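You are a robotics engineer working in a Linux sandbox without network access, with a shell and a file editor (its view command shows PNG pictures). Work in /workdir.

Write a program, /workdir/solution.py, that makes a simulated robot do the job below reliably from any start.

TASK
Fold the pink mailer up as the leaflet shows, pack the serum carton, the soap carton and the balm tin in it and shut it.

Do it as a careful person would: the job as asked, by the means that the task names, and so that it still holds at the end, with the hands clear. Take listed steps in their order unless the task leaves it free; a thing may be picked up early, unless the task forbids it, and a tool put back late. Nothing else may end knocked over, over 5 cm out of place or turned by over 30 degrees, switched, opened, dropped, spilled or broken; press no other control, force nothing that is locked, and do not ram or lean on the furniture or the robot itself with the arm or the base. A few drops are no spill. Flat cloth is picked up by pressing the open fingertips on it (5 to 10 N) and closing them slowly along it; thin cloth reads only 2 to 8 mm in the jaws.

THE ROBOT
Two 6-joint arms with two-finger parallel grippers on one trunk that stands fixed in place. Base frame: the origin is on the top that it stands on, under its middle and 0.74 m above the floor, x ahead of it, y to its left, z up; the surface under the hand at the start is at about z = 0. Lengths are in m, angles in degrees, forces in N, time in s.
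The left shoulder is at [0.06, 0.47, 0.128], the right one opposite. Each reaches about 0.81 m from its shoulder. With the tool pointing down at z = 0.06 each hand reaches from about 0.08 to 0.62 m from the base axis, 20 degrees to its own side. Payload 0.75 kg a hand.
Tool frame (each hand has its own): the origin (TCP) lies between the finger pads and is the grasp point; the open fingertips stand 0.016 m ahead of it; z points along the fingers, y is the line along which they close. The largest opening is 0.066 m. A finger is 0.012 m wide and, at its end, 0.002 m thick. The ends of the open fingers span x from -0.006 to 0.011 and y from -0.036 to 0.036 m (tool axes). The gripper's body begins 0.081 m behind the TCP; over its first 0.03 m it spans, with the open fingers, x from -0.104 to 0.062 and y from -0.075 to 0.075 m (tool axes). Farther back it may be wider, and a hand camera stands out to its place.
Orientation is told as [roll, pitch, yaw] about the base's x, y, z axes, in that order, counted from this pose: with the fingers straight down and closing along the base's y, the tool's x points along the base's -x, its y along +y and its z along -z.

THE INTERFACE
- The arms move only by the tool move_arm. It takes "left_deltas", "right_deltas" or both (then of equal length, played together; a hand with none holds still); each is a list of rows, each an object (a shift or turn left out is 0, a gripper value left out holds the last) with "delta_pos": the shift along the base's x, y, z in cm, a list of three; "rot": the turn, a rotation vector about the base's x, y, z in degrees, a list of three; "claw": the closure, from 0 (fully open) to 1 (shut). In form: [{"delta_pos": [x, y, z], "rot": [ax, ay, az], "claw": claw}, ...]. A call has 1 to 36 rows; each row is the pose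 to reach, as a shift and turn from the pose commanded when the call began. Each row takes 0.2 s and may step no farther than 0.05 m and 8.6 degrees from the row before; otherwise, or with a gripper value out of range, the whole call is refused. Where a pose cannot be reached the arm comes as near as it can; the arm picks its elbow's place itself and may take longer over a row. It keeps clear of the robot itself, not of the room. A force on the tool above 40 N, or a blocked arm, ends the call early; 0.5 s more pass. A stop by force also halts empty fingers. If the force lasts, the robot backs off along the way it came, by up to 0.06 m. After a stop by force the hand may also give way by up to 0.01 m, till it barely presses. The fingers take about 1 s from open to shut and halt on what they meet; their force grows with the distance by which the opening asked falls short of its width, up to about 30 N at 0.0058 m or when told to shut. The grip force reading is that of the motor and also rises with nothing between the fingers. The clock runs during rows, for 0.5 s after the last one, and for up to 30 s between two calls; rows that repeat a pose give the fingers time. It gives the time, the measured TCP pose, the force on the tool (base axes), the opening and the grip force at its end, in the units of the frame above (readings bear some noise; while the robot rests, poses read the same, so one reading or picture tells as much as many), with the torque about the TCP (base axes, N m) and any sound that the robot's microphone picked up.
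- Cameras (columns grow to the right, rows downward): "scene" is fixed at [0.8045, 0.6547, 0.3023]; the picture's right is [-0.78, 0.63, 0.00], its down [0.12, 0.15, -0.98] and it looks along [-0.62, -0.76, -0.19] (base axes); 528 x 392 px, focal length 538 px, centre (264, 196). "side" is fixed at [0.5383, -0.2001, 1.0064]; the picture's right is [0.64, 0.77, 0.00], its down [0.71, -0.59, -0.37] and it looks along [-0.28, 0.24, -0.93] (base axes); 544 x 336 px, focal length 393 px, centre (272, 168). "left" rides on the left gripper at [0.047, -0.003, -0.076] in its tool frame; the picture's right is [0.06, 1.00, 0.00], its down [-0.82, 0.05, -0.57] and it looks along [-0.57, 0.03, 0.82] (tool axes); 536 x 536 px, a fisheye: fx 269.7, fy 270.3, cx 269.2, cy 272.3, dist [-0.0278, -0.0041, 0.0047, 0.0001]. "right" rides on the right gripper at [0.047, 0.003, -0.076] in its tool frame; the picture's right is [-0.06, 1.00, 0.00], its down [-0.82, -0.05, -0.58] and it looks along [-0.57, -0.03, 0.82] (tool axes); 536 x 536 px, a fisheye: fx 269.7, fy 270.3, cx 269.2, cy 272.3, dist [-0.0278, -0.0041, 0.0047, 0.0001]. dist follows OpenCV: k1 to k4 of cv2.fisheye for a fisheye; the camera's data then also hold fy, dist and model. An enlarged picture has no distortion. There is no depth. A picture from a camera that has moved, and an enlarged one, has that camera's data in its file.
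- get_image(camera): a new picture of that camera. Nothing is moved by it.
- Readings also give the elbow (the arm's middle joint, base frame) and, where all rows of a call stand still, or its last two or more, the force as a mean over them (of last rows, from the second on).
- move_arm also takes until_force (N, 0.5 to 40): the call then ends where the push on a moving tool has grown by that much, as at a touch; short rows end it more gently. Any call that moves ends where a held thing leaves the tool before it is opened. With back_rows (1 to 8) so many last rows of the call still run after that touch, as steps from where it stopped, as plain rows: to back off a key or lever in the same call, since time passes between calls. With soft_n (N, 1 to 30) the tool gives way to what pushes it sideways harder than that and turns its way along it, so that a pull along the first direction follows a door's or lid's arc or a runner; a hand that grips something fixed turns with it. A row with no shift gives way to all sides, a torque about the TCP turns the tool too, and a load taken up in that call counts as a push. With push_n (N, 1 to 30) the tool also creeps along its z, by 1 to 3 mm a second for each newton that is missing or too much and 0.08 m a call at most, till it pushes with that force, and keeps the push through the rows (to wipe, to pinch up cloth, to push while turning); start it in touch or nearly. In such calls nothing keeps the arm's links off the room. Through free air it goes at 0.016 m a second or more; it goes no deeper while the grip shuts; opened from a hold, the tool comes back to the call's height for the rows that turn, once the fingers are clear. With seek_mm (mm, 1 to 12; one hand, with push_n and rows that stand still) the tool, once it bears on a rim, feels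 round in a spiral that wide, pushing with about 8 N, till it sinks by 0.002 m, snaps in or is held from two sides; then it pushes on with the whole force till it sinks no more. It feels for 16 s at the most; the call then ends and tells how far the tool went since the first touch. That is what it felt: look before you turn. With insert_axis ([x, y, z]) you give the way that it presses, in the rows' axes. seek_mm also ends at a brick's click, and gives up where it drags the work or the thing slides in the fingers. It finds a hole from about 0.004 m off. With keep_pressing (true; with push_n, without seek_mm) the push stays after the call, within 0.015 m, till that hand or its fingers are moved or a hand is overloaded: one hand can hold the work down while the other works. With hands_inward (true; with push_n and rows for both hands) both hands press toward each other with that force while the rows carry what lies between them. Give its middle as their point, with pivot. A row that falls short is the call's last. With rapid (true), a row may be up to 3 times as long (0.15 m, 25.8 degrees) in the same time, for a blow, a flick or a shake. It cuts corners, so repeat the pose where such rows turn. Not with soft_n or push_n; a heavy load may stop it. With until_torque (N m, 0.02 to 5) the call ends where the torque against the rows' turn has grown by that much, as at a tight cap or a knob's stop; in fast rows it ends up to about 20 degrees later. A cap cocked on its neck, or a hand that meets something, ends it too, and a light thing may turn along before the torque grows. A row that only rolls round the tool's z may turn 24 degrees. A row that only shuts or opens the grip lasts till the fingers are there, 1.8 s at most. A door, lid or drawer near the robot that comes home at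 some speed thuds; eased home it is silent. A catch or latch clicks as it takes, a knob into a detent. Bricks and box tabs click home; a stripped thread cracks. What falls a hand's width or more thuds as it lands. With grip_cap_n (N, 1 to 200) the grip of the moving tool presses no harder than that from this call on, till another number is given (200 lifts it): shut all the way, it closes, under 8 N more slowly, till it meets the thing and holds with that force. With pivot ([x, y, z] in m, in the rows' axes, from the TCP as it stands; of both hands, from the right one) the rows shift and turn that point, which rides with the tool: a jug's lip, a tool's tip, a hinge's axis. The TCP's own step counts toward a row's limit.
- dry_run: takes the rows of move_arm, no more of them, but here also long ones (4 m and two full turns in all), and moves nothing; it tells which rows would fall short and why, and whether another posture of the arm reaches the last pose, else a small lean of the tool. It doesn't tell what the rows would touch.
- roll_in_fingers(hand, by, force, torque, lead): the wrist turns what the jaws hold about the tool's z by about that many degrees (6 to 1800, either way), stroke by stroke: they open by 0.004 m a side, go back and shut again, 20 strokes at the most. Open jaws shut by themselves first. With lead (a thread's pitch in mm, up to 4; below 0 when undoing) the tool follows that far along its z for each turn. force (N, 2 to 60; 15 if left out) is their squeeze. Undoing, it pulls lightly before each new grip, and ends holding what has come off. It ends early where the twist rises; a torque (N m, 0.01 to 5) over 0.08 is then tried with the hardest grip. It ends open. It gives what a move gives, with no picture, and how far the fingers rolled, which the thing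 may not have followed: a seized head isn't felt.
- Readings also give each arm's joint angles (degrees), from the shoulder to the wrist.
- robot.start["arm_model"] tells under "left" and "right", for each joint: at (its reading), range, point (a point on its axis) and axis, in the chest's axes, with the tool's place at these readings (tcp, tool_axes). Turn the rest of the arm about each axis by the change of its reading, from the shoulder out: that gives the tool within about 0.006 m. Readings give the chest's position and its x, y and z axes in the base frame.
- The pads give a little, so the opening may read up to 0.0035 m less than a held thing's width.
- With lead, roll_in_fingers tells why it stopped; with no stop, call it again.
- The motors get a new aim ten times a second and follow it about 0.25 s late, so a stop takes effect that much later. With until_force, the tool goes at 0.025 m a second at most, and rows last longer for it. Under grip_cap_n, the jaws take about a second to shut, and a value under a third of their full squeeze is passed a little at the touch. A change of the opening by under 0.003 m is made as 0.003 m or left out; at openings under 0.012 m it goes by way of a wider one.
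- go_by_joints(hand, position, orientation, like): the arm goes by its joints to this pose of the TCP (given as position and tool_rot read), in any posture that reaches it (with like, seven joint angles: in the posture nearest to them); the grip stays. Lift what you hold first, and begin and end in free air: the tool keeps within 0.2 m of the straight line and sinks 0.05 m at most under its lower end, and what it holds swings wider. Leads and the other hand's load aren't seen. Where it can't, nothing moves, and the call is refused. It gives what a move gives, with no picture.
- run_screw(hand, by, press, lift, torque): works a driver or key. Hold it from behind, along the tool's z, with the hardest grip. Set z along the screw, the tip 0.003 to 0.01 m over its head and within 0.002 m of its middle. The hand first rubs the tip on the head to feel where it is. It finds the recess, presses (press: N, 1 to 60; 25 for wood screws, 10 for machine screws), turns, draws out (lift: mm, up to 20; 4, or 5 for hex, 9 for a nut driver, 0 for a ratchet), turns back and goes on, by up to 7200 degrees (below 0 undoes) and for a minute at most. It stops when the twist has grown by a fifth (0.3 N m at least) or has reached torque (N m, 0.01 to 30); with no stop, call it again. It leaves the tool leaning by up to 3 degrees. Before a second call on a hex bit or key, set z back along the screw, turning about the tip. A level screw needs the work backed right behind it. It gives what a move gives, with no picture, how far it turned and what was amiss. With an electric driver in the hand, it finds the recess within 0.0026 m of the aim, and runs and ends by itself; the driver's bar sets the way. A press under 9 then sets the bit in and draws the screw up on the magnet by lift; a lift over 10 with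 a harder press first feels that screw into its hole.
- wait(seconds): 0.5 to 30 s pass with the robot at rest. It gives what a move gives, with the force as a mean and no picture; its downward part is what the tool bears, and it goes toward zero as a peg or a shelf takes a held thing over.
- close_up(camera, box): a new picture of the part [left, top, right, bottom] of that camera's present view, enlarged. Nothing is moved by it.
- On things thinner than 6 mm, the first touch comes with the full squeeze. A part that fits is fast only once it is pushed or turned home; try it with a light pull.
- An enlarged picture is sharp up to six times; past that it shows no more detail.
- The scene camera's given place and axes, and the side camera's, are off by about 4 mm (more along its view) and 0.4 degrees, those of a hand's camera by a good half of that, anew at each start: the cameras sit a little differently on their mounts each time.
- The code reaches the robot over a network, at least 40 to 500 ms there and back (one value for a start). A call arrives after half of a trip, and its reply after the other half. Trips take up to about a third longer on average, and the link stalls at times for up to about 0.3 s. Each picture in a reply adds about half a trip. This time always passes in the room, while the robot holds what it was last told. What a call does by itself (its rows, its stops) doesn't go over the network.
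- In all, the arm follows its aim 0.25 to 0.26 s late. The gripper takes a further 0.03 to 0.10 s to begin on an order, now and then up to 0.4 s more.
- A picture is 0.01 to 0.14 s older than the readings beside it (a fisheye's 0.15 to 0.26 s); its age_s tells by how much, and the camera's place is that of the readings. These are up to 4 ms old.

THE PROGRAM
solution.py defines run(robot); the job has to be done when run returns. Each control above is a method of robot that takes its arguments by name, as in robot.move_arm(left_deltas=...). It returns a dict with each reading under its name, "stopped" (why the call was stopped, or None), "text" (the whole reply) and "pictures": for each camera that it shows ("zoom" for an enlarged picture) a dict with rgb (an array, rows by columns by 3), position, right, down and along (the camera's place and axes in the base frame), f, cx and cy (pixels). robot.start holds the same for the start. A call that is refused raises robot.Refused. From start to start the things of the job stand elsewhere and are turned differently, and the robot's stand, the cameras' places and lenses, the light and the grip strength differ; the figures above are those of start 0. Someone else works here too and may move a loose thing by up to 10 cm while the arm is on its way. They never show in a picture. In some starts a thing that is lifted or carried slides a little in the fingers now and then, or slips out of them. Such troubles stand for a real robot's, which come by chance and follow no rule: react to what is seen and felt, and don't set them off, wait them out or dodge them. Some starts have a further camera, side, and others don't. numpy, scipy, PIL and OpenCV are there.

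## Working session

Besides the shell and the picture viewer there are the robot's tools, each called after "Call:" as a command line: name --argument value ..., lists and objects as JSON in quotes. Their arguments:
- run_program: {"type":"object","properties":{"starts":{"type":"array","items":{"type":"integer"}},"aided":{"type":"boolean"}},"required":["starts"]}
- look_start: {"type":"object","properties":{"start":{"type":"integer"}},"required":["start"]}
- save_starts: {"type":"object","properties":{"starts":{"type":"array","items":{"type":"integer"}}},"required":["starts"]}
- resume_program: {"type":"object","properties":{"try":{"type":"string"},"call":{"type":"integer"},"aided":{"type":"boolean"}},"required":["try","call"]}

Start 0 reads:
t: 0.0
left_position: [0.4057, 0.2549, 0.2049]
left_tool_rot: [0.8, 1.0, -0.2]
left_wrist_force: [-0.7, -0.2, 0.7]
left_wrist_torque: [0.02, 0.01, -0.01]
left_grip_width: 0.0661
left_gripper_force: 0.1
left_joint angles: [31.9, 10.2, 0.0, 81.4, -0.1, 89.7, 31.7]
left_elbow: [0.1549, 0.4111, 0.4131]
right_position: [0.3387, -0.0934, 0.2041]
right_tool_rot: [-1.0, 0.8, 0.5]
right_wrist_force: [0.5, -0.7, 0.1]
right_wrist_torque: [0.02, 0.0, 0.0]
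right_grip_width: 0.0661
right_gripper_force: 0.1
right_joint angles: [53.5, 23.4, 0.0, 62.0, 0.1, 95.9, 52.9]
right_elbow: [0.163, -0.3299, 0.3799]
chest position: [0.0, 0.0, 0.1279]
chest axes: [[1.0, -0.0002, 0.0], [0.0002, 1.0, 0.0], [0.0, 0.0, 1.0]]
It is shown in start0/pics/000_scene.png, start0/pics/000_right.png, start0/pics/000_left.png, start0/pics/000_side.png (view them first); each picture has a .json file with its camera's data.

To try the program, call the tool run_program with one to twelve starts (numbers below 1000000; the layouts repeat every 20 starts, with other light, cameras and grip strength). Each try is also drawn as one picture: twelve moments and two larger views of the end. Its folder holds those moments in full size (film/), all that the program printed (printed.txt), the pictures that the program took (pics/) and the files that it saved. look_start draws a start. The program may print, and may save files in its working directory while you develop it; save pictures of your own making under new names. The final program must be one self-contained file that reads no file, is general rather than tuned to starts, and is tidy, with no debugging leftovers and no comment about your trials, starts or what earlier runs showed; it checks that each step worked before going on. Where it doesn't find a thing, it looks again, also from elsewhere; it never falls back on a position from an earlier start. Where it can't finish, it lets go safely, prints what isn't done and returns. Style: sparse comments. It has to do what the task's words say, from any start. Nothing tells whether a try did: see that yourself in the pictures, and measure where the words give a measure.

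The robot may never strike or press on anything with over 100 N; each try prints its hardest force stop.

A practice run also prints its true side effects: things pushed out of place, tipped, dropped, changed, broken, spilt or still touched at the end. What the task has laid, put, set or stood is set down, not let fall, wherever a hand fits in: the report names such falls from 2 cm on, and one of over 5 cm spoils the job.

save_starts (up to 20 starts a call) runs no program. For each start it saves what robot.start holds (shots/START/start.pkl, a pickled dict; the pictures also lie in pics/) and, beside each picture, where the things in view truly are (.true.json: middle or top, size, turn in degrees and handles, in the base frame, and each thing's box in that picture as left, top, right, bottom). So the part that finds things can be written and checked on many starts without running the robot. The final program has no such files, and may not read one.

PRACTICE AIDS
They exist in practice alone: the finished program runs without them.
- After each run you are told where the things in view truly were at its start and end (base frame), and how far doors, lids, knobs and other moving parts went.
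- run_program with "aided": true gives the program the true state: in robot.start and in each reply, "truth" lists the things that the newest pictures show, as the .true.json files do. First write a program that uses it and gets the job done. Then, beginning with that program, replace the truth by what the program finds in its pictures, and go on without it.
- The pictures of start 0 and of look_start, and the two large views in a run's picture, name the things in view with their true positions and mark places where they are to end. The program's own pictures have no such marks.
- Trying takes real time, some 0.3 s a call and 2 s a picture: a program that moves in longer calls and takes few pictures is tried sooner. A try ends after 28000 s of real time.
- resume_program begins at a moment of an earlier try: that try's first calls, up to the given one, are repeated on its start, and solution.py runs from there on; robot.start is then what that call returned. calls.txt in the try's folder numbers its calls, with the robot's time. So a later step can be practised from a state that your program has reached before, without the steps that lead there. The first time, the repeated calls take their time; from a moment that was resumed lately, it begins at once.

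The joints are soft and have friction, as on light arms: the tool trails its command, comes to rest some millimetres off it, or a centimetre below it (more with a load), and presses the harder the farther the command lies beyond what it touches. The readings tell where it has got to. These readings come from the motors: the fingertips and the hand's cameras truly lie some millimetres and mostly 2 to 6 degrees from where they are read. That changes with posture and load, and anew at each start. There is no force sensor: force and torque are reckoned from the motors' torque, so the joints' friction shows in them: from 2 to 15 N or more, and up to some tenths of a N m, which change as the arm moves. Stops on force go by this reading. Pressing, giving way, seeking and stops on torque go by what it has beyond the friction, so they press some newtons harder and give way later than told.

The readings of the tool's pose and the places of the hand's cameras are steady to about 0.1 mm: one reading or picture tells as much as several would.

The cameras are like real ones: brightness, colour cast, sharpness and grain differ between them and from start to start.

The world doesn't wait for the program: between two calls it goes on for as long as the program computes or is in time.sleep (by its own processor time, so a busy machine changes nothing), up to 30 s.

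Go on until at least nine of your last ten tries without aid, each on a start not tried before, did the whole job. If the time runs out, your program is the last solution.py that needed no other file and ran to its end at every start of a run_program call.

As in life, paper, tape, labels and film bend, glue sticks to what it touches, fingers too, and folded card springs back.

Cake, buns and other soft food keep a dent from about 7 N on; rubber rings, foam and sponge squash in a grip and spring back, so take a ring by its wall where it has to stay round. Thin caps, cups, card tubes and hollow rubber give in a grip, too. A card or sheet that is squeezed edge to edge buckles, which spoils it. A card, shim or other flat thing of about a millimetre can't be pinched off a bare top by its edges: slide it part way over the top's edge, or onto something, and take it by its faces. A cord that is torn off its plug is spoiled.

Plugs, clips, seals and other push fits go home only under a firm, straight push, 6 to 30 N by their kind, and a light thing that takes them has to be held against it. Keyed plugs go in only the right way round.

```bash
cd /workdir; ls -laR . | head -50; cat start0/pics/*.json; nproc; free -g; python3 --version
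```

```text
.:
total 16
drwxr-xr-x  4 agent agent 4096 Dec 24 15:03 .
drwxr-xr-x 22 root  root  4096 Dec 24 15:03 ..
drwxr-xr-x  2 agent agent 4096 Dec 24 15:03 pics
drwxr-xr-x  3 agent agent 4096 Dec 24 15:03 start0

./pics:
total 8
drwxr-xr-x 2 agent agent 4096 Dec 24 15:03 .
drwxr-xr-x 4 agent agent 4096 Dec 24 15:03 ..

./start0:
total 12
drwxr-xr-x 3 agent agent 4096 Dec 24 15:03 .
drwxr-xr-x 4 agent agent 4096 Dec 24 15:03 ..
drwxr-xr-x 2 agent agent 4096 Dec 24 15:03 pics

./start0/pics:
total 1328
drwxr-xr-x 2 agent agent   4096 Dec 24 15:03 .
drwxr-xr-x 3 agent agent   4096 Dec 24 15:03 ..
-rw-r--r-- 1 agent agent    270 Jan  1  1970 000_left.json
-rw-r--r-- 1 agent agent 345669 Jan  1  1970 000_left.png
-rw-r--r-- 1 agent agent    278 Jan  1  1970 000_right.json
-rw-r--r-- 1 agent agent 388646 Jan  1  1970 000_right.png
-rw-r--r-- 1 agent agent    198 Jan  1  1970 000_scene.json
-rw-r--r-- 1 agent agent 328721 Jan  1  1970 000_scene.png
-rw-r--r-- 1 agent agent    197 Jan  1  1970 000_side.json
-rw-r--r-- 1 agent agent 266235 Jan  1  1970 000_side.png
{"position": [0.36, 0.2511, 0.28], "right": [-0.0552, 0.9984, 0.0152], "down": [0.8264, 0.0372, 0.562], "along": [0.5605, 0.0436, -0.8271], "f": 269.7, "cx": 269.2, "cy": 272.3, "fy": 270.3, "dist": [-0.0278, -0.0041, 0.0047, 0.0001], "model": "fisheye", "age_s": 0.159}{"position": [0.2928, -0.0907, 0.2795], "right": [0.0524, 0.9984, -0.0169], "down": [0.8242, -0.0337, 0.5653], "along": [0.5639, -0.0436, -0.8247], "f": 269.7, "cx": 269.2, "cy": 272.3, "fy": 270.3, "dist": [-0.0278, -0.0041, 0.0047, 0.0001], "model": "fisheye", "age_s": 0.233}{"position": [0.8045, 0.6547, 0.3023], "right": [-0.7755, 0.6314, 0.0], "down": [0.1203, 0.1477, -0.9817], "along": [-0.6198, -0.7613, -0.1905], "f": 538.5, "cx": 264.0, "cy":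 196.0, "age_s": 0.091}{"position": [0.5383, -0.2001, 1.0064], "right": [0.6398, 0.7685, 0.0], "down": [0.7146, -0.595, -0.3679], "along": [-0.2827, 0.2354, -0.9299], "f": 393.0, "cx": 272.0, "cy": 168.0, "age_s": 0.118}2
               total        used        free      shared  buff/cache   available
Mem:               3           0           3           0           0           3
Swap:              0           0           0
Python 3.13.15
```

View /workdir/start0/pics/000_scene.png

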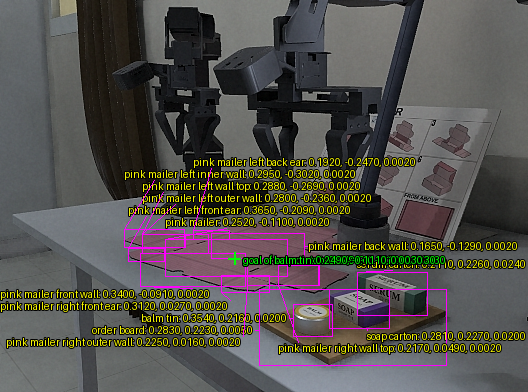

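View /workdir/start0/pics/000_side.png

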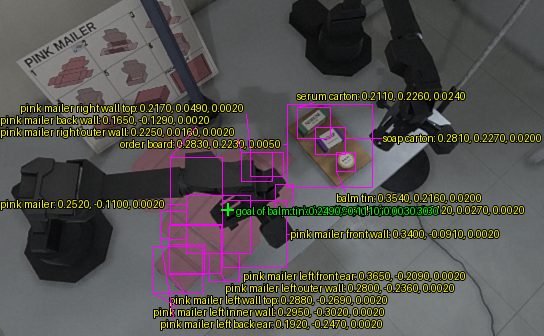

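View /workdir/start0/pics/000_left.png

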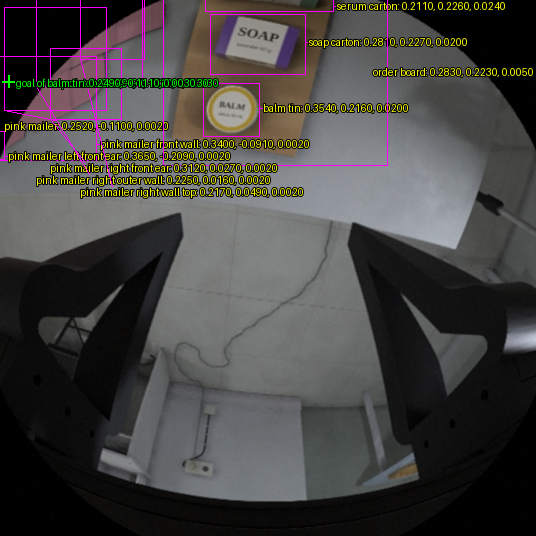

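View /workdir/start0/pics/000_right.png

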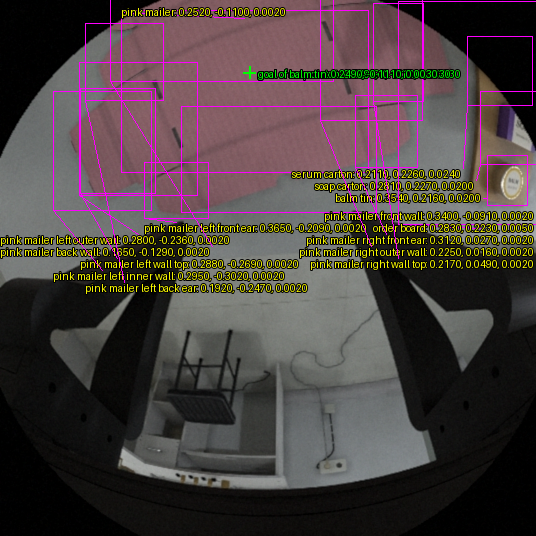

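Call:
save_starts --starts '[0,1,2,3,4,5,6,7,8,9,10,11,12,13,14,15,16,17,18,19]'

```text
shots/0: start.pkl, pics/000_scene.true.json, pics/000_right.true.json, pics/000_left.true.json, pics/000_side.true.json
shots/1: start.pkl, pics/000_scene.true.json, pics/000_right.true.json, pics/000_left.true.json, pics/000_side.true.json
shots/2: start.pkl, pics/000_scene.true.json, pics/000_right.true.json, pics/000_left.true.json, pics/000_side.true.json
shots/3: start.pkl, pics/000_scene.true.json, pics/000_right.true.json, pics/000_left.true.json, pics/000_side.true.json
shots/4: start.pkl, pics/000_scene.true.json, pics/000_right.true.json, pics/000_left.true.json, pics/000_side.true.json
shots/5: start.pkl, pics/000_scene.true.json, pics/000_right.true.json, pics/000_left.true.json, pics/000_side.true.json
shots/6: start.pkl, pics/000_scene.true.json, pics/000_right.true.json, pics/000_left.true.json, pics/000_side.true.json
shots/7: start.pkl, pics/000_scene.true.json, pics/000_right.true.json, pics/000_left.true.json, pics/000_side.true.json
shots/8: start.pkl, pics/000_scene.true.json, pics/000_right.true.json, pics/000_left.true.json, pics/000_side.true.json
shots/9: start.pkl, pics/000_scene.true.json, pics/000_right.true.json, pics/000_left.true.json, pics/000_side.true.json
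shots/10: start.pkl, pics/000_scene.true.json, pics/000_right.true.json, pics/000_left.true.json, pics/000_side.true.json
shots/11: start.pkl, pics/000_scene.true.json, pics/000_right.true.json, pics/000_left.true.json, pics/000_side.true.json
shots/12: start.pkl, pics/000_scene.true.json, pics/000_right.true.json, pics/000_left.true.json, pics/000_side.true.json
shots/13: start.pkl, pics/000_scene.true.json, pics/000_right.true.json, pics/000_left.true.json, pics/000_side.true.json
shots/14: start.pkl, pics/000_scene.true.json, pics/000_right.true.json, pics/000_left.true.json, pics/000_side.true.json
shots/15: start.pkl, pics/000_scene.true.json, pics/000_right.true.json, pics/000_left.true.json, pics/000_side.true.json
shots/16: start.pkl, pics/000_scene.true.json, pics/000_right.true.json, pics/000_left.true.json, pics/000_side.true.json
shots/17: start.pkl, pics/000_scene.true.json, pics/000_right.true.json, pics/000_left.true.json, pics/000_side.true.json
shots/18: start.pkl, pics/000_scene.true.json, pics/000_right.true.json, pics/000_left.true.json, pics/000_side.true.json
shots/19: start.pkl, pics/000_scene.true.json, pics/000_right.true.json, pics/000_left.true.json, pics/000_side.true.json
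```

```bash
cd /workdir; ls shots/0 shots/0/pics; python3 -c "
import json
for c in ['scene','side','right','left']:
    d=json.load(open(f'shots/0/pics/000_{c}.true.json'))
    print(c, type(d))
    for x in (d if isinstance(d,list) else d.items()): print('  ',x)
"; python3 -c "
import pickle
d=pickle.load(open('shots/0/start.pkl','rb'))
for k,v in d.items():
    if k=='pictures':
        for c,p in v.items(): print(c,{a:(b if a!='rgb' else b.shape) for a,b in p.items()})
    else: print(k,v)
"; pip list 2>/dev/null
```

```text
shots/0:
pics
start.pkl

shots/0/pics:
000_left.json
000_left.png
000_left.true.json
000_right.json
000_right.png
000_right.true.json
000_scene.json
000_scene.png
000_scene.true.json
000_side.json
000_side.png
000_side.true.json
scene <class 'dict'>
   ('time_s', 0.0)
   ('things', [{'name': 'pink mailer', 'centre': [0.252, -0.11, 0.002], 'size': [0.196, 0.118, 0.003], 'yaw': 102.0, 'tilt': 0, 'foot_top_z': [0.0, 0.003], 'box': [165, 239, 287, 276]}, {'name': 'serum carton', 'centre': [0.211, 0.226, 0.024], 'size': [0.096, 0.029, 0.029], 'yaw': 91.0, 'tilt': 0, 'foot_top_z': [0.009, 0.038], 'box': [357, 272, 427, 315]}, {'name': 'pink mailer inside', 'top': [0.249, -0.111, 0.003], 'size': [0.152, 0.091], 'yaw': 102.0}, {'name': 'soap carton', 'centre': [0.281, 0.227, 0.02], 'size': [0.068, 0.044, 0.022], 'yaw': 84.0, 'tilt': 0, 'foot_top_z': [0.009, 0.031], 'box': [329, 289, 389, 328]}, {'name': 'balm tin', 'centre': [0.354, 0.216, 0.02], 'size': [0.048, 0.048, 0.022], 'yaw': 88.0, 'tilt': 0, 'foot_top_z': [0.009, 0.031], 'box': [293, 304, 332, 336]}, {'name': 'pink mailer front wall', 'centre': [0.34, -0.091, 0.002], 'moves': 'turns', 'axis': [0.22, -0.98, 0.0], 'pivot': [0.31, -0.097, 0.002], 'now': 0.0, 'shut_open': [90.0, 0.0], 'box': [140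, 253, 245, 286]}, {'name': 'pink mailer left front ear', 'centre': [0.365, -0.209, 0.002], 'handles': [[0.365, -0.23, 0.002]], 'moves': 'turns', 'axis': [-0.98, -0.22, 0.0], 'pivot': [0.361, -0.183, 0.002], 'now': -0.0, 'shut_open': [90.0, 0.0], 'box': [128, 248, 164, 261]}, {'name': 'order board', 'centre': [0.283, 0.223, 0.005], 'size': [0.13, 0.22, 0.009], 'yaw': 88.0, 'tilt': 0, 'foot_top_z': [0.0, 0.009], 'box': [259, 289, 446, 365]}, {'name': 'pink mailer right front ear', 'centre': [0.312, 0.027, 0.002], 'handles': [[0.304, 0.047, 0.002]], 'moves': 'turns', 'axis': [0.98, 0.22, 0.0], 'pivot': [0.32, 0.002, 0.002], 'now': -0.0, 'shut_open': [90.0, 0.0], 'box': [221, 275, 269, 292]}, {'name': 'pink mailer left outer wall', 'centre': [0.28, -0.236, 0.002], 'moves': 'turns', 'axis': [-0.98, -0.22, 0.0], 'pivot': [0.274, -0.206, 0.002], 'now': -0.0, 'shut_open': [90.0, 0.0], 'box': [142, 234, 208, 253]}, {'name': 'pink mailer right outer wall', 'centre': [0.225, 0.016, 0.002], 'moves': 'turns', 'axis': [0.98, 0.22, 0.0], 'pivot': [0.231, -0.014, 0.002], 'now': -0.0, 'shut_open': [90.0, 0.0], 'box': [247, 258, 318, 285]}, {'name': 'pink mailer back wall', 'centre': [0.165, -0.129, 0.002], 'moves': 'turns', 'axis': [-0.22, 0.98, 0.0], 'pivot': [0.195, -0.123, 0.002], 'now': -0.0, 'shut_open': [90.0, 0.0], 'box': [211, 233, 304, 258]}, {'name': 'pink mailer left wall top', 'centre': [0.288, -0.269, 0.002], 'moves': 'turns', 'axis': [-0.98, -0.22, 0.0], 'pivot': [0.287, -0.266, 0.002], 'now': 0.0, 'shut_open': [90.0, 0.0], 'box': [142, 234, 185, 247]}, {'name': 'pink mailer right wall top', 'centre': [0.217, 0.049, 0.002], 'moves': 'turns', 'axis': [0.98, 0.22, 0.0], 'pivot': [0.218, 0.046, 0.002], 'now': 0.0, 'shut_open': [90.0, 0.0], 'box': [278, 265, 319, 285]}, {'name':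 'pink mailer left inner wall', 'centre': [0.295, -0.302, 0.002], 'handles': [[0.3, -0.323, 0.002]], 'moves': 'turns', 'axis': [-0.98, -0.22, 0.0], 'pivot': [0.288, -0.272, 0.002], 'now': 0.0, 'shut_open': [90.0, 0.0], 'box': [124, 229, 184, 247]}, {'name': 'pink mailer left back ear', 'centre': [0.192, -0.247, 0.002], 'handles': [[0.201, -0.267, 0.002]], 'moves': 'turns', 'axis': [-0.98, -0.22, 0.0], 'pivot': [0.185, -0.222, 0.002], 'now': 0.0, 'shut_open': [90.0, 0.0], 'box': [193, 230, 229, 239]}])
side <class 'dict'>
   ('time_s', 0.0)
   ('things', [{'name': 'pink mailer', 'centre': [0.252, -0.11, 0.002], 'size': [0.196, 0.118, 0.003], 'yaw': 102.0, 'tilt': 0, 'foot_top_z': [0.0, 0.003], 'box': [186, 195, 250, 253]}, {'name': 'serum carton', 'centre': [0.211, 0.226, 0.024], 'size': [0.096, 0.029, 0.029], 'yaw': 91.0, 'tilt': 0, 'foot_top_z': [0.009, 0.038], 'box': [297, 107, 330, 138]}, {'name': 'pink mailer inside', 'top': [0.249, -0.111, 0.003], 'size': [0.152, 0.091], 'yaw': 102.0}, {'name': 'soap carton', 'centre': [0.281, 0.227, 0.02], 'size': [0.068, 0.044, 0.022], 'yaw': 84.0, 'tilt': 0, 'foot_top_z': [0.009, 0.031], 'box': [315, 127, 345, 154]}, {'name': 'balm tin', 'centre': [0.354, 0.216, 0.02], 'size': [0.048, 0.048, 0.022], 'yaw': 88.0, 'tilt': 0, 'foot_top_z': [0.009, 0.031], 'box': [336, 152, 355, 171]}, {'name': 'pink mailer front wall', 'centre': [0.34, -0.091, 0.002], 'moves': 'turns', 'axis': [0.22, -0.98, 0.0], 'pivot': [0.31, -0.097, 0.002], 'now': 0.0, 'shut_open': [90.0, 0.0], 'box': [222, 200, 286, 267]}, {'name': 'pink mailer left front ear', 'centre': [0.365, -0.209, 0.002], 'handles': [[0.365, -0.23, 0.002]], 'moves': 'turns', 'axis': [-0.98, -0.22, 0.0], 'pivot': [0.361, -0.183, 0.002], 'now': -0.0, 'shut_open': [90.0, 0.0], 'box': [209, 253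, 239, 281]}, {'name': 'order board', 'centre': [0.283, 0.223, 0.005], 'size': [0.13, 0.22, 0.009], 'yaw': 88.0, 'tilt': 0, 'foot_top_z': [0.0, 0.009], 'box': [287, 104, 372, 187]}, {'name': 'pink mailer right front ear', 'centre': [0.312, 0.027, 0.002], 'handles': [[0.304, 0.047, 0.002]], 'moves': 'turns', 'axis': [0.98, 0.22, 0.0], 'pivot': [0.32, 0.002, 0.002], 'now': -0.0, 'shut_open': [90.0, 0.0], 'box': [275, 184, 293, 208]}, {'name': 'pink mailer left outer wall', 'centre': [0.28, -0.236, 0.002], 'moves': 'turns', 'axis': [-0.98, -0.22, 0.0], 'pivot': [0.274, -0.206, 0.002], 'now': -0.0, 'shut_open': [90.0, 0.0], 'box': [169, 225, 221, 273]}, {'name': 'pink mailer right outer wall', 'centre': [0.225, 0.016, 0.002], 'moves': 'turns', 'axis': [0.98, 0.22, 0.0], 'pivot': [0.231, -0.014, 0.002], 'now': -0.0, 'shut_open': [90.0, 0.0], 'box': [241, 152, 272, 181]}, {'name': 'pink mailer back wall', 'centre': [0.165, -0.129, 0.002], 'moves': 'turns', 'axis': [-0.22, 0.98, 0.0], 'pivot': [0.195, -0.123, 0.002], 'now': -0.0, 'shut_open': [90.0, 0.0], 'box': [170, 157, 222, 224]}, {'name': 'pink mailer left wall top', 'centre': [0.288, -0.269, 0.002], 'moves': 'turns', 'axis': [-0.98, -0.22, 0.0], 'pivot': [0.287, -0.266, 0.002], 'now': 0.0, 'shut_open': [90.0, 0.0], 'box': [169, 244, 204, 274]}, {'name': 'pink mailer right wall top', 'centre': [0.217, 0.049, 0.002], 'moves': 'turns', 'axis': [0.98, 0.22, 0.0], 'pivot': [0.218, 0.046, 0.002], 'now': 0.0, 'shut_open': [90.0, 0.0], 'box': [250, 152, 283, 176]}, {'name': 'pink mailer left inner wall', 'centre': [0.295, -0.302, 0.002], 'handles': [[0.3, -0.323, 0.002]], 'moves': 'turns', 'axis': [-0.98, -0.22, 0.0], 'pivot': [0.288, -0.272, 0.002], 'now': 0.0, 'shut_open': [90.0, 0.0], 'box': [153, 246, 202, 293]}, {'name': 'pink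 mailer left back ear', 'centre': [0.192, -0.247, 0.002], 'handles': [[0.201, -0.267, 0.002]], 'moves': 'turns', 'axis': [-0.98, -0.22, 0.0], 'pivot': [0.185, -0.222, 0.002], 'now': 0.0, 'shut_open': [90.0, 0.0], 'box': [160, 211, 186, 239]}])
right <class 'dict'>
   ('time_s', 0.0)
   ('things', [{'name': 'pink mailer', 'centre': [0.252, -0.11, 0.002], 'size': [0.196, 0.118, 0.003], 'yaw': 102.0, 'tilt': 0, 'foot_top_z': [0.0, 0.003], 'box': [121, 10, 368, 172]}, {'name': 'serum carton', 'centre': [0.211, 0.226, 0.024], 'size': [0.096, 0.029, 0.029], 'yaw': 91.0, 'tilt': 0, 'foot_top_z': [0.009, 0.038], 'box': [467, 36, 532, 105]}, {'name': 'pink mailer inside', 'top': [0.249, -0.111, 0.003], 'size': [0.152, 0.091], 'yaw': 102.0}, {'name': 'soap carton', 'centre': [0.281, 0.227, 0.02], 'size': [0.068, 0.044, 0.022], 'yaw': 84.0, 'tilt': 0, 'foot_top_z': [0.009, 0.031], 'box': [480, 91, 550, 164]}, {'name': 'balm tin', 'centre': [0.354, 0.216, 0.02], 'size': [0.048, 0.048, 0.022], 'yaw': 88.0, 'tilt': 0, 'foot_top_z': [0.009, 0.031], 'box': [487, 155, 527, 205]}, {'name': 'pink mailer front wall', 'centre': [0.34, -0.091, 0.002], 'moves': 'turns', 'axis': [0.22, -0.98, 0.0], 'pivot': [0.31, -0.097, 0.002], 'now': 0.0, 'shut_open': [90.0, 0.0], 'box': [181, 106, 376, 212]}, {'name': 'pink mailer left front ear', 'centre': [0.365, -0.209, 0.002], 'handles': [[0.365, -0.23, 0.002]], 'moves': 'turns', 'axis': [-0.98, -0.22, 0.0], 'pivot': [0.361, -0.183, 0.002], 'now': -0.0, 'shut_open': [90.0, 0.0], 'box': [144, 162, 208, 218]}, {'name': 'order board', 'centre': [0.283, 0.223, 0.005], 'size': [0.13, 0.22, 0.009], 'yaw': 88.0, 'tilt': 0, 'foot_top_z': [0.0, 0.009], 'box': [398, 1, 563, 224]}, {'name': 'pink mailer right front ear', 'centre': [0.312, 0.027, 0.002], 'handles':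 [[0.304, 0.047, 0.002]], 'moves': 'turns', 'axis': [0.98, 0.22, 0.0], 'pivot': [0.32, 0.002, 0.002], 'now': -0.0, 'shut_open': [90.0, 0.0], 'box': [355, 95, 417, 167]}, {'name': 'pink mailer left outer wall', 'centre': [0.28, -0.236, 0.002], 'moves': 'turns', 'axis': [-0.98, -0.22, 0.0], 'pivot': [0.274, -0.206, 0.002], 'now': -0.0, 'shut_open': [90.0, 0.0], 'box': [79, 62, 197, 195]}, {'name': 'pink mailer right outer wall', 'centre': [0.225, 0.016, 0.002], 'moves': 'turns', 'axis': [0.98, 0.22, 0.0], 'pivot': [0.231, -0.014, 0.002], 'now': -0.0, 'shut_open': [90.0, 0.0], 'box': [320, -7, 422, 120]}, {'name': 'pink mailer back wall', 'centre': [0.165, -0.129, 0.002], 'moves': 'turns', 'axis': [-0.22, 0.98, 0.0], 'pivot': [0.195, -0.123, 0.002], 'now': -0.0, 'shut_open': [90.0, 0.0], 'box': [110, -22, 333, 81]}, {'name': 'pink mailer left wall top', 'centre': [0.288, -0.269, 0.002], 'moves': 'turns', 'axis': [-0.98, -0.22, 0.0], 'pivot': [0.287, -0.266, 0.002], 'now': 0.0, 'shut_open': [90.0, 0.0], 'box': [80, 88, 155, 193]}, {'name': 'pink mailer right wall top', 'centre': [0.217, 0.049, 0.002], 'moves': 'turns', 'axis': [0.98, 0.22, 0.0], 'pivot': [0.218, 0.046, 0.002], 'now': 0.0, 'shut_open': [90.0, 0.0], 'box': [373, 3, 423, 101]}, {'name': 'pink mailer left inner wall', 'centre': [0.295, -0.302, 0.002], 'handles': [[0.3, -0.323, 0.002]], 'moves': 'turns', 'axis': [-0.98, -0.22, 0.0], 'pivot': [0.288, -0.272, 0.002], 'now': 0.0, 'shut_open': [90.0, 0.0], 'box': [53, 91, 151, 210]}, {'name': 'pink mailer left back ear', 'centre': [0.192, -0.247, 0.002], 'handles': [[0.201, -0.267, 0.002]], 'moves': 'turns', 'axis': [-0.98, -0.22, 0.0], 'pivot': [0.185, -0.222, 0.002], 'now': 0.0, 'shut_open': [90.0, 0.0], 'box': [85, 23, 163, 100]}])
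left <class 'dict'>
   ('time_s', 0.0)
   ('things', [{'name': 'pink mailer', 'centre': [0.252, -0.11, 0.002], 'size': [0.196, 0.118, 0.003], 'yaw': 102.0, 'tilt': 0, 'foot_top_z': [0.0, 0.003], 'box': [4, 7, 106, 110]}, {'name': 'serum carton', 'centre': [0.211, 0.226, 0.024], 'size': [0.096, 0.029, 0.029], 'yaw': 91.0, 'tilt': 0, 'foot_top_z': [0.009, 0.038], 'box': [205, -21, 333, 11]}, {'name': 'pink mailer inside', 'top': [0.249, -0.111, 0.003], 'size': [0.152, 0.091], 'yaw': 102.0}, {'name': 'soap carton', 'centre': [0.281, 0.227, 0.02], 'size': [0.068, 0.044, 0.022], 'yaw': 84.0, 'tilt': 0, 'foot_top_z': [0.009, 0.031], 'box': [210, 14, 305, 74]}, {'name': 'balm tin', 'centre': [0.354, 0.216, 0.02], 'size': [0.048, 0.048, 0.022], 'yaw': 88.0, 'tilt': 0, 'foot_top_z': [0.009, 0.031], 'box': [203, 83, 259, 136]}, {'name': 'pink mailer front wall', 'centre': [0.34, -0.091, 0.002], 'moves': 'turns', 'axis': [0.22, -0.98, 0.0], 'pivot': [0.31, -0.097, 0.002], 'now': 0.0, 'shut_open': [90.0, 0.0], 'box': [-12, 56, 96, 160]}, {'name': 'pink mailer left front ear', 'centre': [0.365, -0.209, 0.002], 'handles': [[0.365, -0.23, 0.002]], 'moves': 'turns', 'axis': [-0.98, -0.22, 0.0], 'pivot': [0.361, -0.183, 0.002], 'now': -0.0, 'shut_open': [90.0, 0.0], 'box': [-12, 131, 4, 159]}, {'name': 'order board', 'centre': [0.283, 0.223, 0.005], 'size': [0.13, 0.22, 0.009], 'yaw': 88.0, 'tilt': 0, 'foot_top_z': [0.0, 0.009], 'box': [163, -20, 387, 165]}, {'name': 'pink mailer right front ear', 'centre': [0.312, 0.027, 0.002], 'handles': [[0.304, 0.047, 0.002]], 'moves': 'turns', 'axis': [0.98, 0.22, 0.0], 'pivot': [0.32, 0.002, 0.002], 'now': -0.0, 'shut_open': [90.0, 0.0], 'box': [50, 48, 121, 119]}, {'name': 'pink mailer left outer wall', 'centre': [0.28, -0.236, 0.002], 'moves': 'turns',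 'axis': [-0.98, -0.22, 0.0], 'pivot': [0.274, -0.206, 0.002], 'now': -0.0, 'shut_open': [90.0, 0.0]}, {'name': 'pink mailer right outer wall', 'centre': [0.225, 0.016, 0.002], 'moves': 'turns', 'axis': [0.98, 0.22, 0.0], 'pivot': [0.231, -0.014, 0.002], 'now': -0.0, 'shut_open': [90.0, 0.0], 'box': [36, -6, 142, 86]}, {'name': 'pink mailer back wall', 'centre': [0.165, -0.129, 0.002], 'moves': 'turns', 'axis': [-0.22, 0.98, 0.0], 'pivot': [0.195, -0.123, 0.002], 'now': -0.0, 'shut_open': [90.0, 0.0]}, {'name': 'pink mailer left wall top', 'centre': [0.288, -0.269, 0.002], 'moves': 'turns', 'axis': [-0.98, -0.22, 0.0], 'pivot': [0.287, -0.266, 0.002], 'now': 0.0, 'shut_open': [90.0, 0.0]}, {'name': 'pink mailer right wall top', 'centre': [0.217, 0.049, 0.002], 'moves': 'turns', 'axis': [0.98, 0.22, 0.0], 'pivot': [0.218, 0.046, 0.002], 'now': 0.0, 'shut_open': [90.0, 0.0], 'box': [80, -6, 144, 59]}, {'name': 'pink mailer left inner wall', 'centre': [0.295, -0.302, 0.002], 'handles': [[0.3, -0.323, 0.002]], 'moves': 'turns', 'axis': [-0.98, -0.22, 0.0], 'pivot': [0.288, -0.272, 0.002], 'now': 0.0, 'shut_open': [90.0, 0.0]}, {'name': 'pink mailer left back ear', 'centre': [0.192, -0.247, 0.002], 'handles': [[0.201, -0.267, 0.002]], 'moves': 'turns', 'axis': [-0.98, -0.22, 0.0], 'pivot': [0.185, -0.222, 0.002], 'now': 0.0, 'shut_open': [90.0, 0.0]}])
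stopped None
text t: 0.0
left_position: [0.4057, 0.2549, 0.2049]
left_tool_rot: [0.8, 1.0, -0.2]
left_wrist_force: [-0.7, -0.2, 0.7]
left_wrist_torque: [0.02, 0.01, -0.01]
left_grip_width: 0.0661
left_gripper_force: 0.1
left_joint angles: [31.9, 10.2, 0.0, 81.4, -0.1, 89.7, 31.7]
left_elbow: [0.1549, 0.4111, 0.4131]
right_position: [0.3387, -0.0934, 0.2041]
right_tool_rot: [-1.0, 0.8, 0.5]
right_wrist_force: [0.5, -0.7, 0.1]
right_wrist_torque: [0.02, 0.0, 0.0]
right_grip_width: 0.0661
right_gripper_force: 0.1
right_joint angles: [53.5, 23.4, 0.0, 62.0, 0.1, 95.9, 52.9]
right_elbow: [0.163, -0.3299, 0.3799]
chest position: [0.0, 0.0, 0.1279]
chest axes: [[1.0, -0.0002, 0.0], [0.0002, 1.0, 0.0], [0.0, 0.0, 1.0]]
t 0.0
left_position [0.4057, 0.2549, 0.2049]
left_tool_rot [0.8, 1.0, -0.2]
left_wrist_force [-0.7, -0.2, 0.7]
left_wrist_torque [0.02, 0.01, -0.01]
left_grip_width 0.0661
left_gripper_force 0.1
left_joint angles [31.9, 10.2, 0.0, 81.4, -0.1, 89.7, 31.7]
left_elbow [0.1549, 0.4111, 0.4131]
right_position [0.3387, -0.0934, 0.2041]
right_tool_rot [-1.0, 0.8, 0.5]
right_wrist_force [0.5, -0.7, 0.1]
right_wrist_torque [0.02, 0.0, 0.0]
right_grip_width 0.0661
right_gripper_force 0.1
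right_joint angles [53.5, 23.4, 0.0, 62.0, 0.1, 95.9, 52.9]
right_elbow [0.163, -0.3299, 0.3799]
chest position [0.0, 0.0, 0.1279]
chest axes [[1.0, -0.0002, 0.0], [0.0002, 1.0, 0.0], [0.0, 0.0, 1.0]]
scene {'position': array([0.8045, 0.6547, 0.3023]), 'right': array([-0.7755,  0.6314,  0.    ]), 'down': array([ 0.1203,  0.1477, -0.9817]), 'along': array([-0.6198, -0.7613, -0.1905]), 'f': 538.5, 'cx': 264.0, 'cy': 196.0, 'age_s': 0.091, 'rgb': (392, 528, 3)}
right {'position': array([ 0.2928, -0.0907,  0.2795]), 'right': array([ 0.0524,  0.9984, -0.0169]), 'down': array([ 0.8242, -0.0337,  0.5653]), 'along': array([ 0.5639, -0.0436, -0.8247]), 'f': 269.7, 'cx': 269.2, 'cy': 272.3, 'fy': 270.3, 'dist': array([-0.0278, -0.0041,  0.0047,  0.0001]), 'model': 'fisheye', 'age_s': 0.233, 'rgb': (536, 536, 3)}
left {'position': array([0.36  , 0.2511, 0.28  ]), 'right': array([-0.0552,  0.9984,  0.0152]), 'down': array([0.8264, 0.0372, 0.562 ]), 'along': array([ 0.5605,  0.0436, -0.8271]), 'f': 269.7, 'cx': 269.2, 'cy': 272.3, 'fy': 270.3, 'dist': array([-0.0278, -0.0041,  0.0047,  0.0001]), 'model': 'fisheye', 'age_s': 0.159, 'rgb': (536, 536, 3)}
side {'position': array([ 0.5383, -0.2001,  1.0064]), 'right': array([0.6398, 0.7685, 0.    ]), 'down': array([ 0.7146, -0.595 , -0.3679]), 'along': array([-0.2827,  0.2354, -0.9299]), 'f': 393.0, 'cx': 272.0, 'cy': 168.0, 'age_s': 0.118, 'rgb': (336, 544, 3)}
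arm_model {'left': {'at': [31.94, 10.18, 0.0, 81.39, -0.1, 89.74, 31.72], 'range': [[-175.0, 175.0], [-104.0, 70.0], [0.0, 0.0], [2.0, 178.0], [-175.0, 175.0], [-105.0, 126.0], [-175.0, 175.0]], 'point': [[0.06, 0.47, -0.048], [0.06, 0.47, 0.0], [0.06, 0.47, 0.0], [0.1547, 0.411, 0.2848], [0.3244, 0.3052, 0.2793], [0.4092, 0.2523, 0.2766], [0.4073, 0.2537, 0.1719]], 'axis': [[0.0, 0.0, -1.0], [0.529, 0.8486, 0.0], [0.0, 0.0, 0.0], [0.529, 0.8486, 0.0], [-0.8483, 0.5288, 0.0273], [0.529, 0.8486, 0.0018], [0.0183, -0.0135, 0.9997]], 'slides': [False, False, False, False, False, False, False], 'tcp': [0.4056, 0.255, 0.0769], 'tool_axes': [[-0.9998, 0.0029, 0.0176], [0.0031, 0.9999, 0.0134], [-0.0175, 0.0135, -0.9998]]}, 'right': {'at': [53.5, 23.42, 0.0, 61.98, 0.06, 95.87, 52.94], 'range': [[-175.0, 175.0], [-104.0, 70.0], [0.0, 0.0], [2.0, 178.0], [-175.0, 175.0], [-105.0, 126.0], [-175.0, 175.0]], 'point': [[0.06, -0.47, -0.048], [0.06, -0.47, 0.0], [0.06, -0.47, 0.0], [0.1634, -0.3302, 0.2517], [0.282, -0.17, 0.2677], [0.3413, -0.0899, 0.2757], [0.3399, -0.0917, 0.171]], 'axis': [[0.0, 0.0, 1.0], [-0.8038, 0.5949, 0.0], [0.0, 0.0, 0.0], [-0.8038, 0.5949, 0.0], [0.593, 0.8012, 0.0802], [-0.8039, 0.5948, 0.001], [-0.014, -0.0172, -0.9998]], 'slides': [False, False, False, False, False, False, False], 'tcp': [0.3386, -0.0933, 0.076], 'tool_axes': [[-0.9999, -0.0088, 0.0134], [-0.0091, 0.9998, -0.017], [-0.0132, -0.0172, -0.9998]]}}
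```

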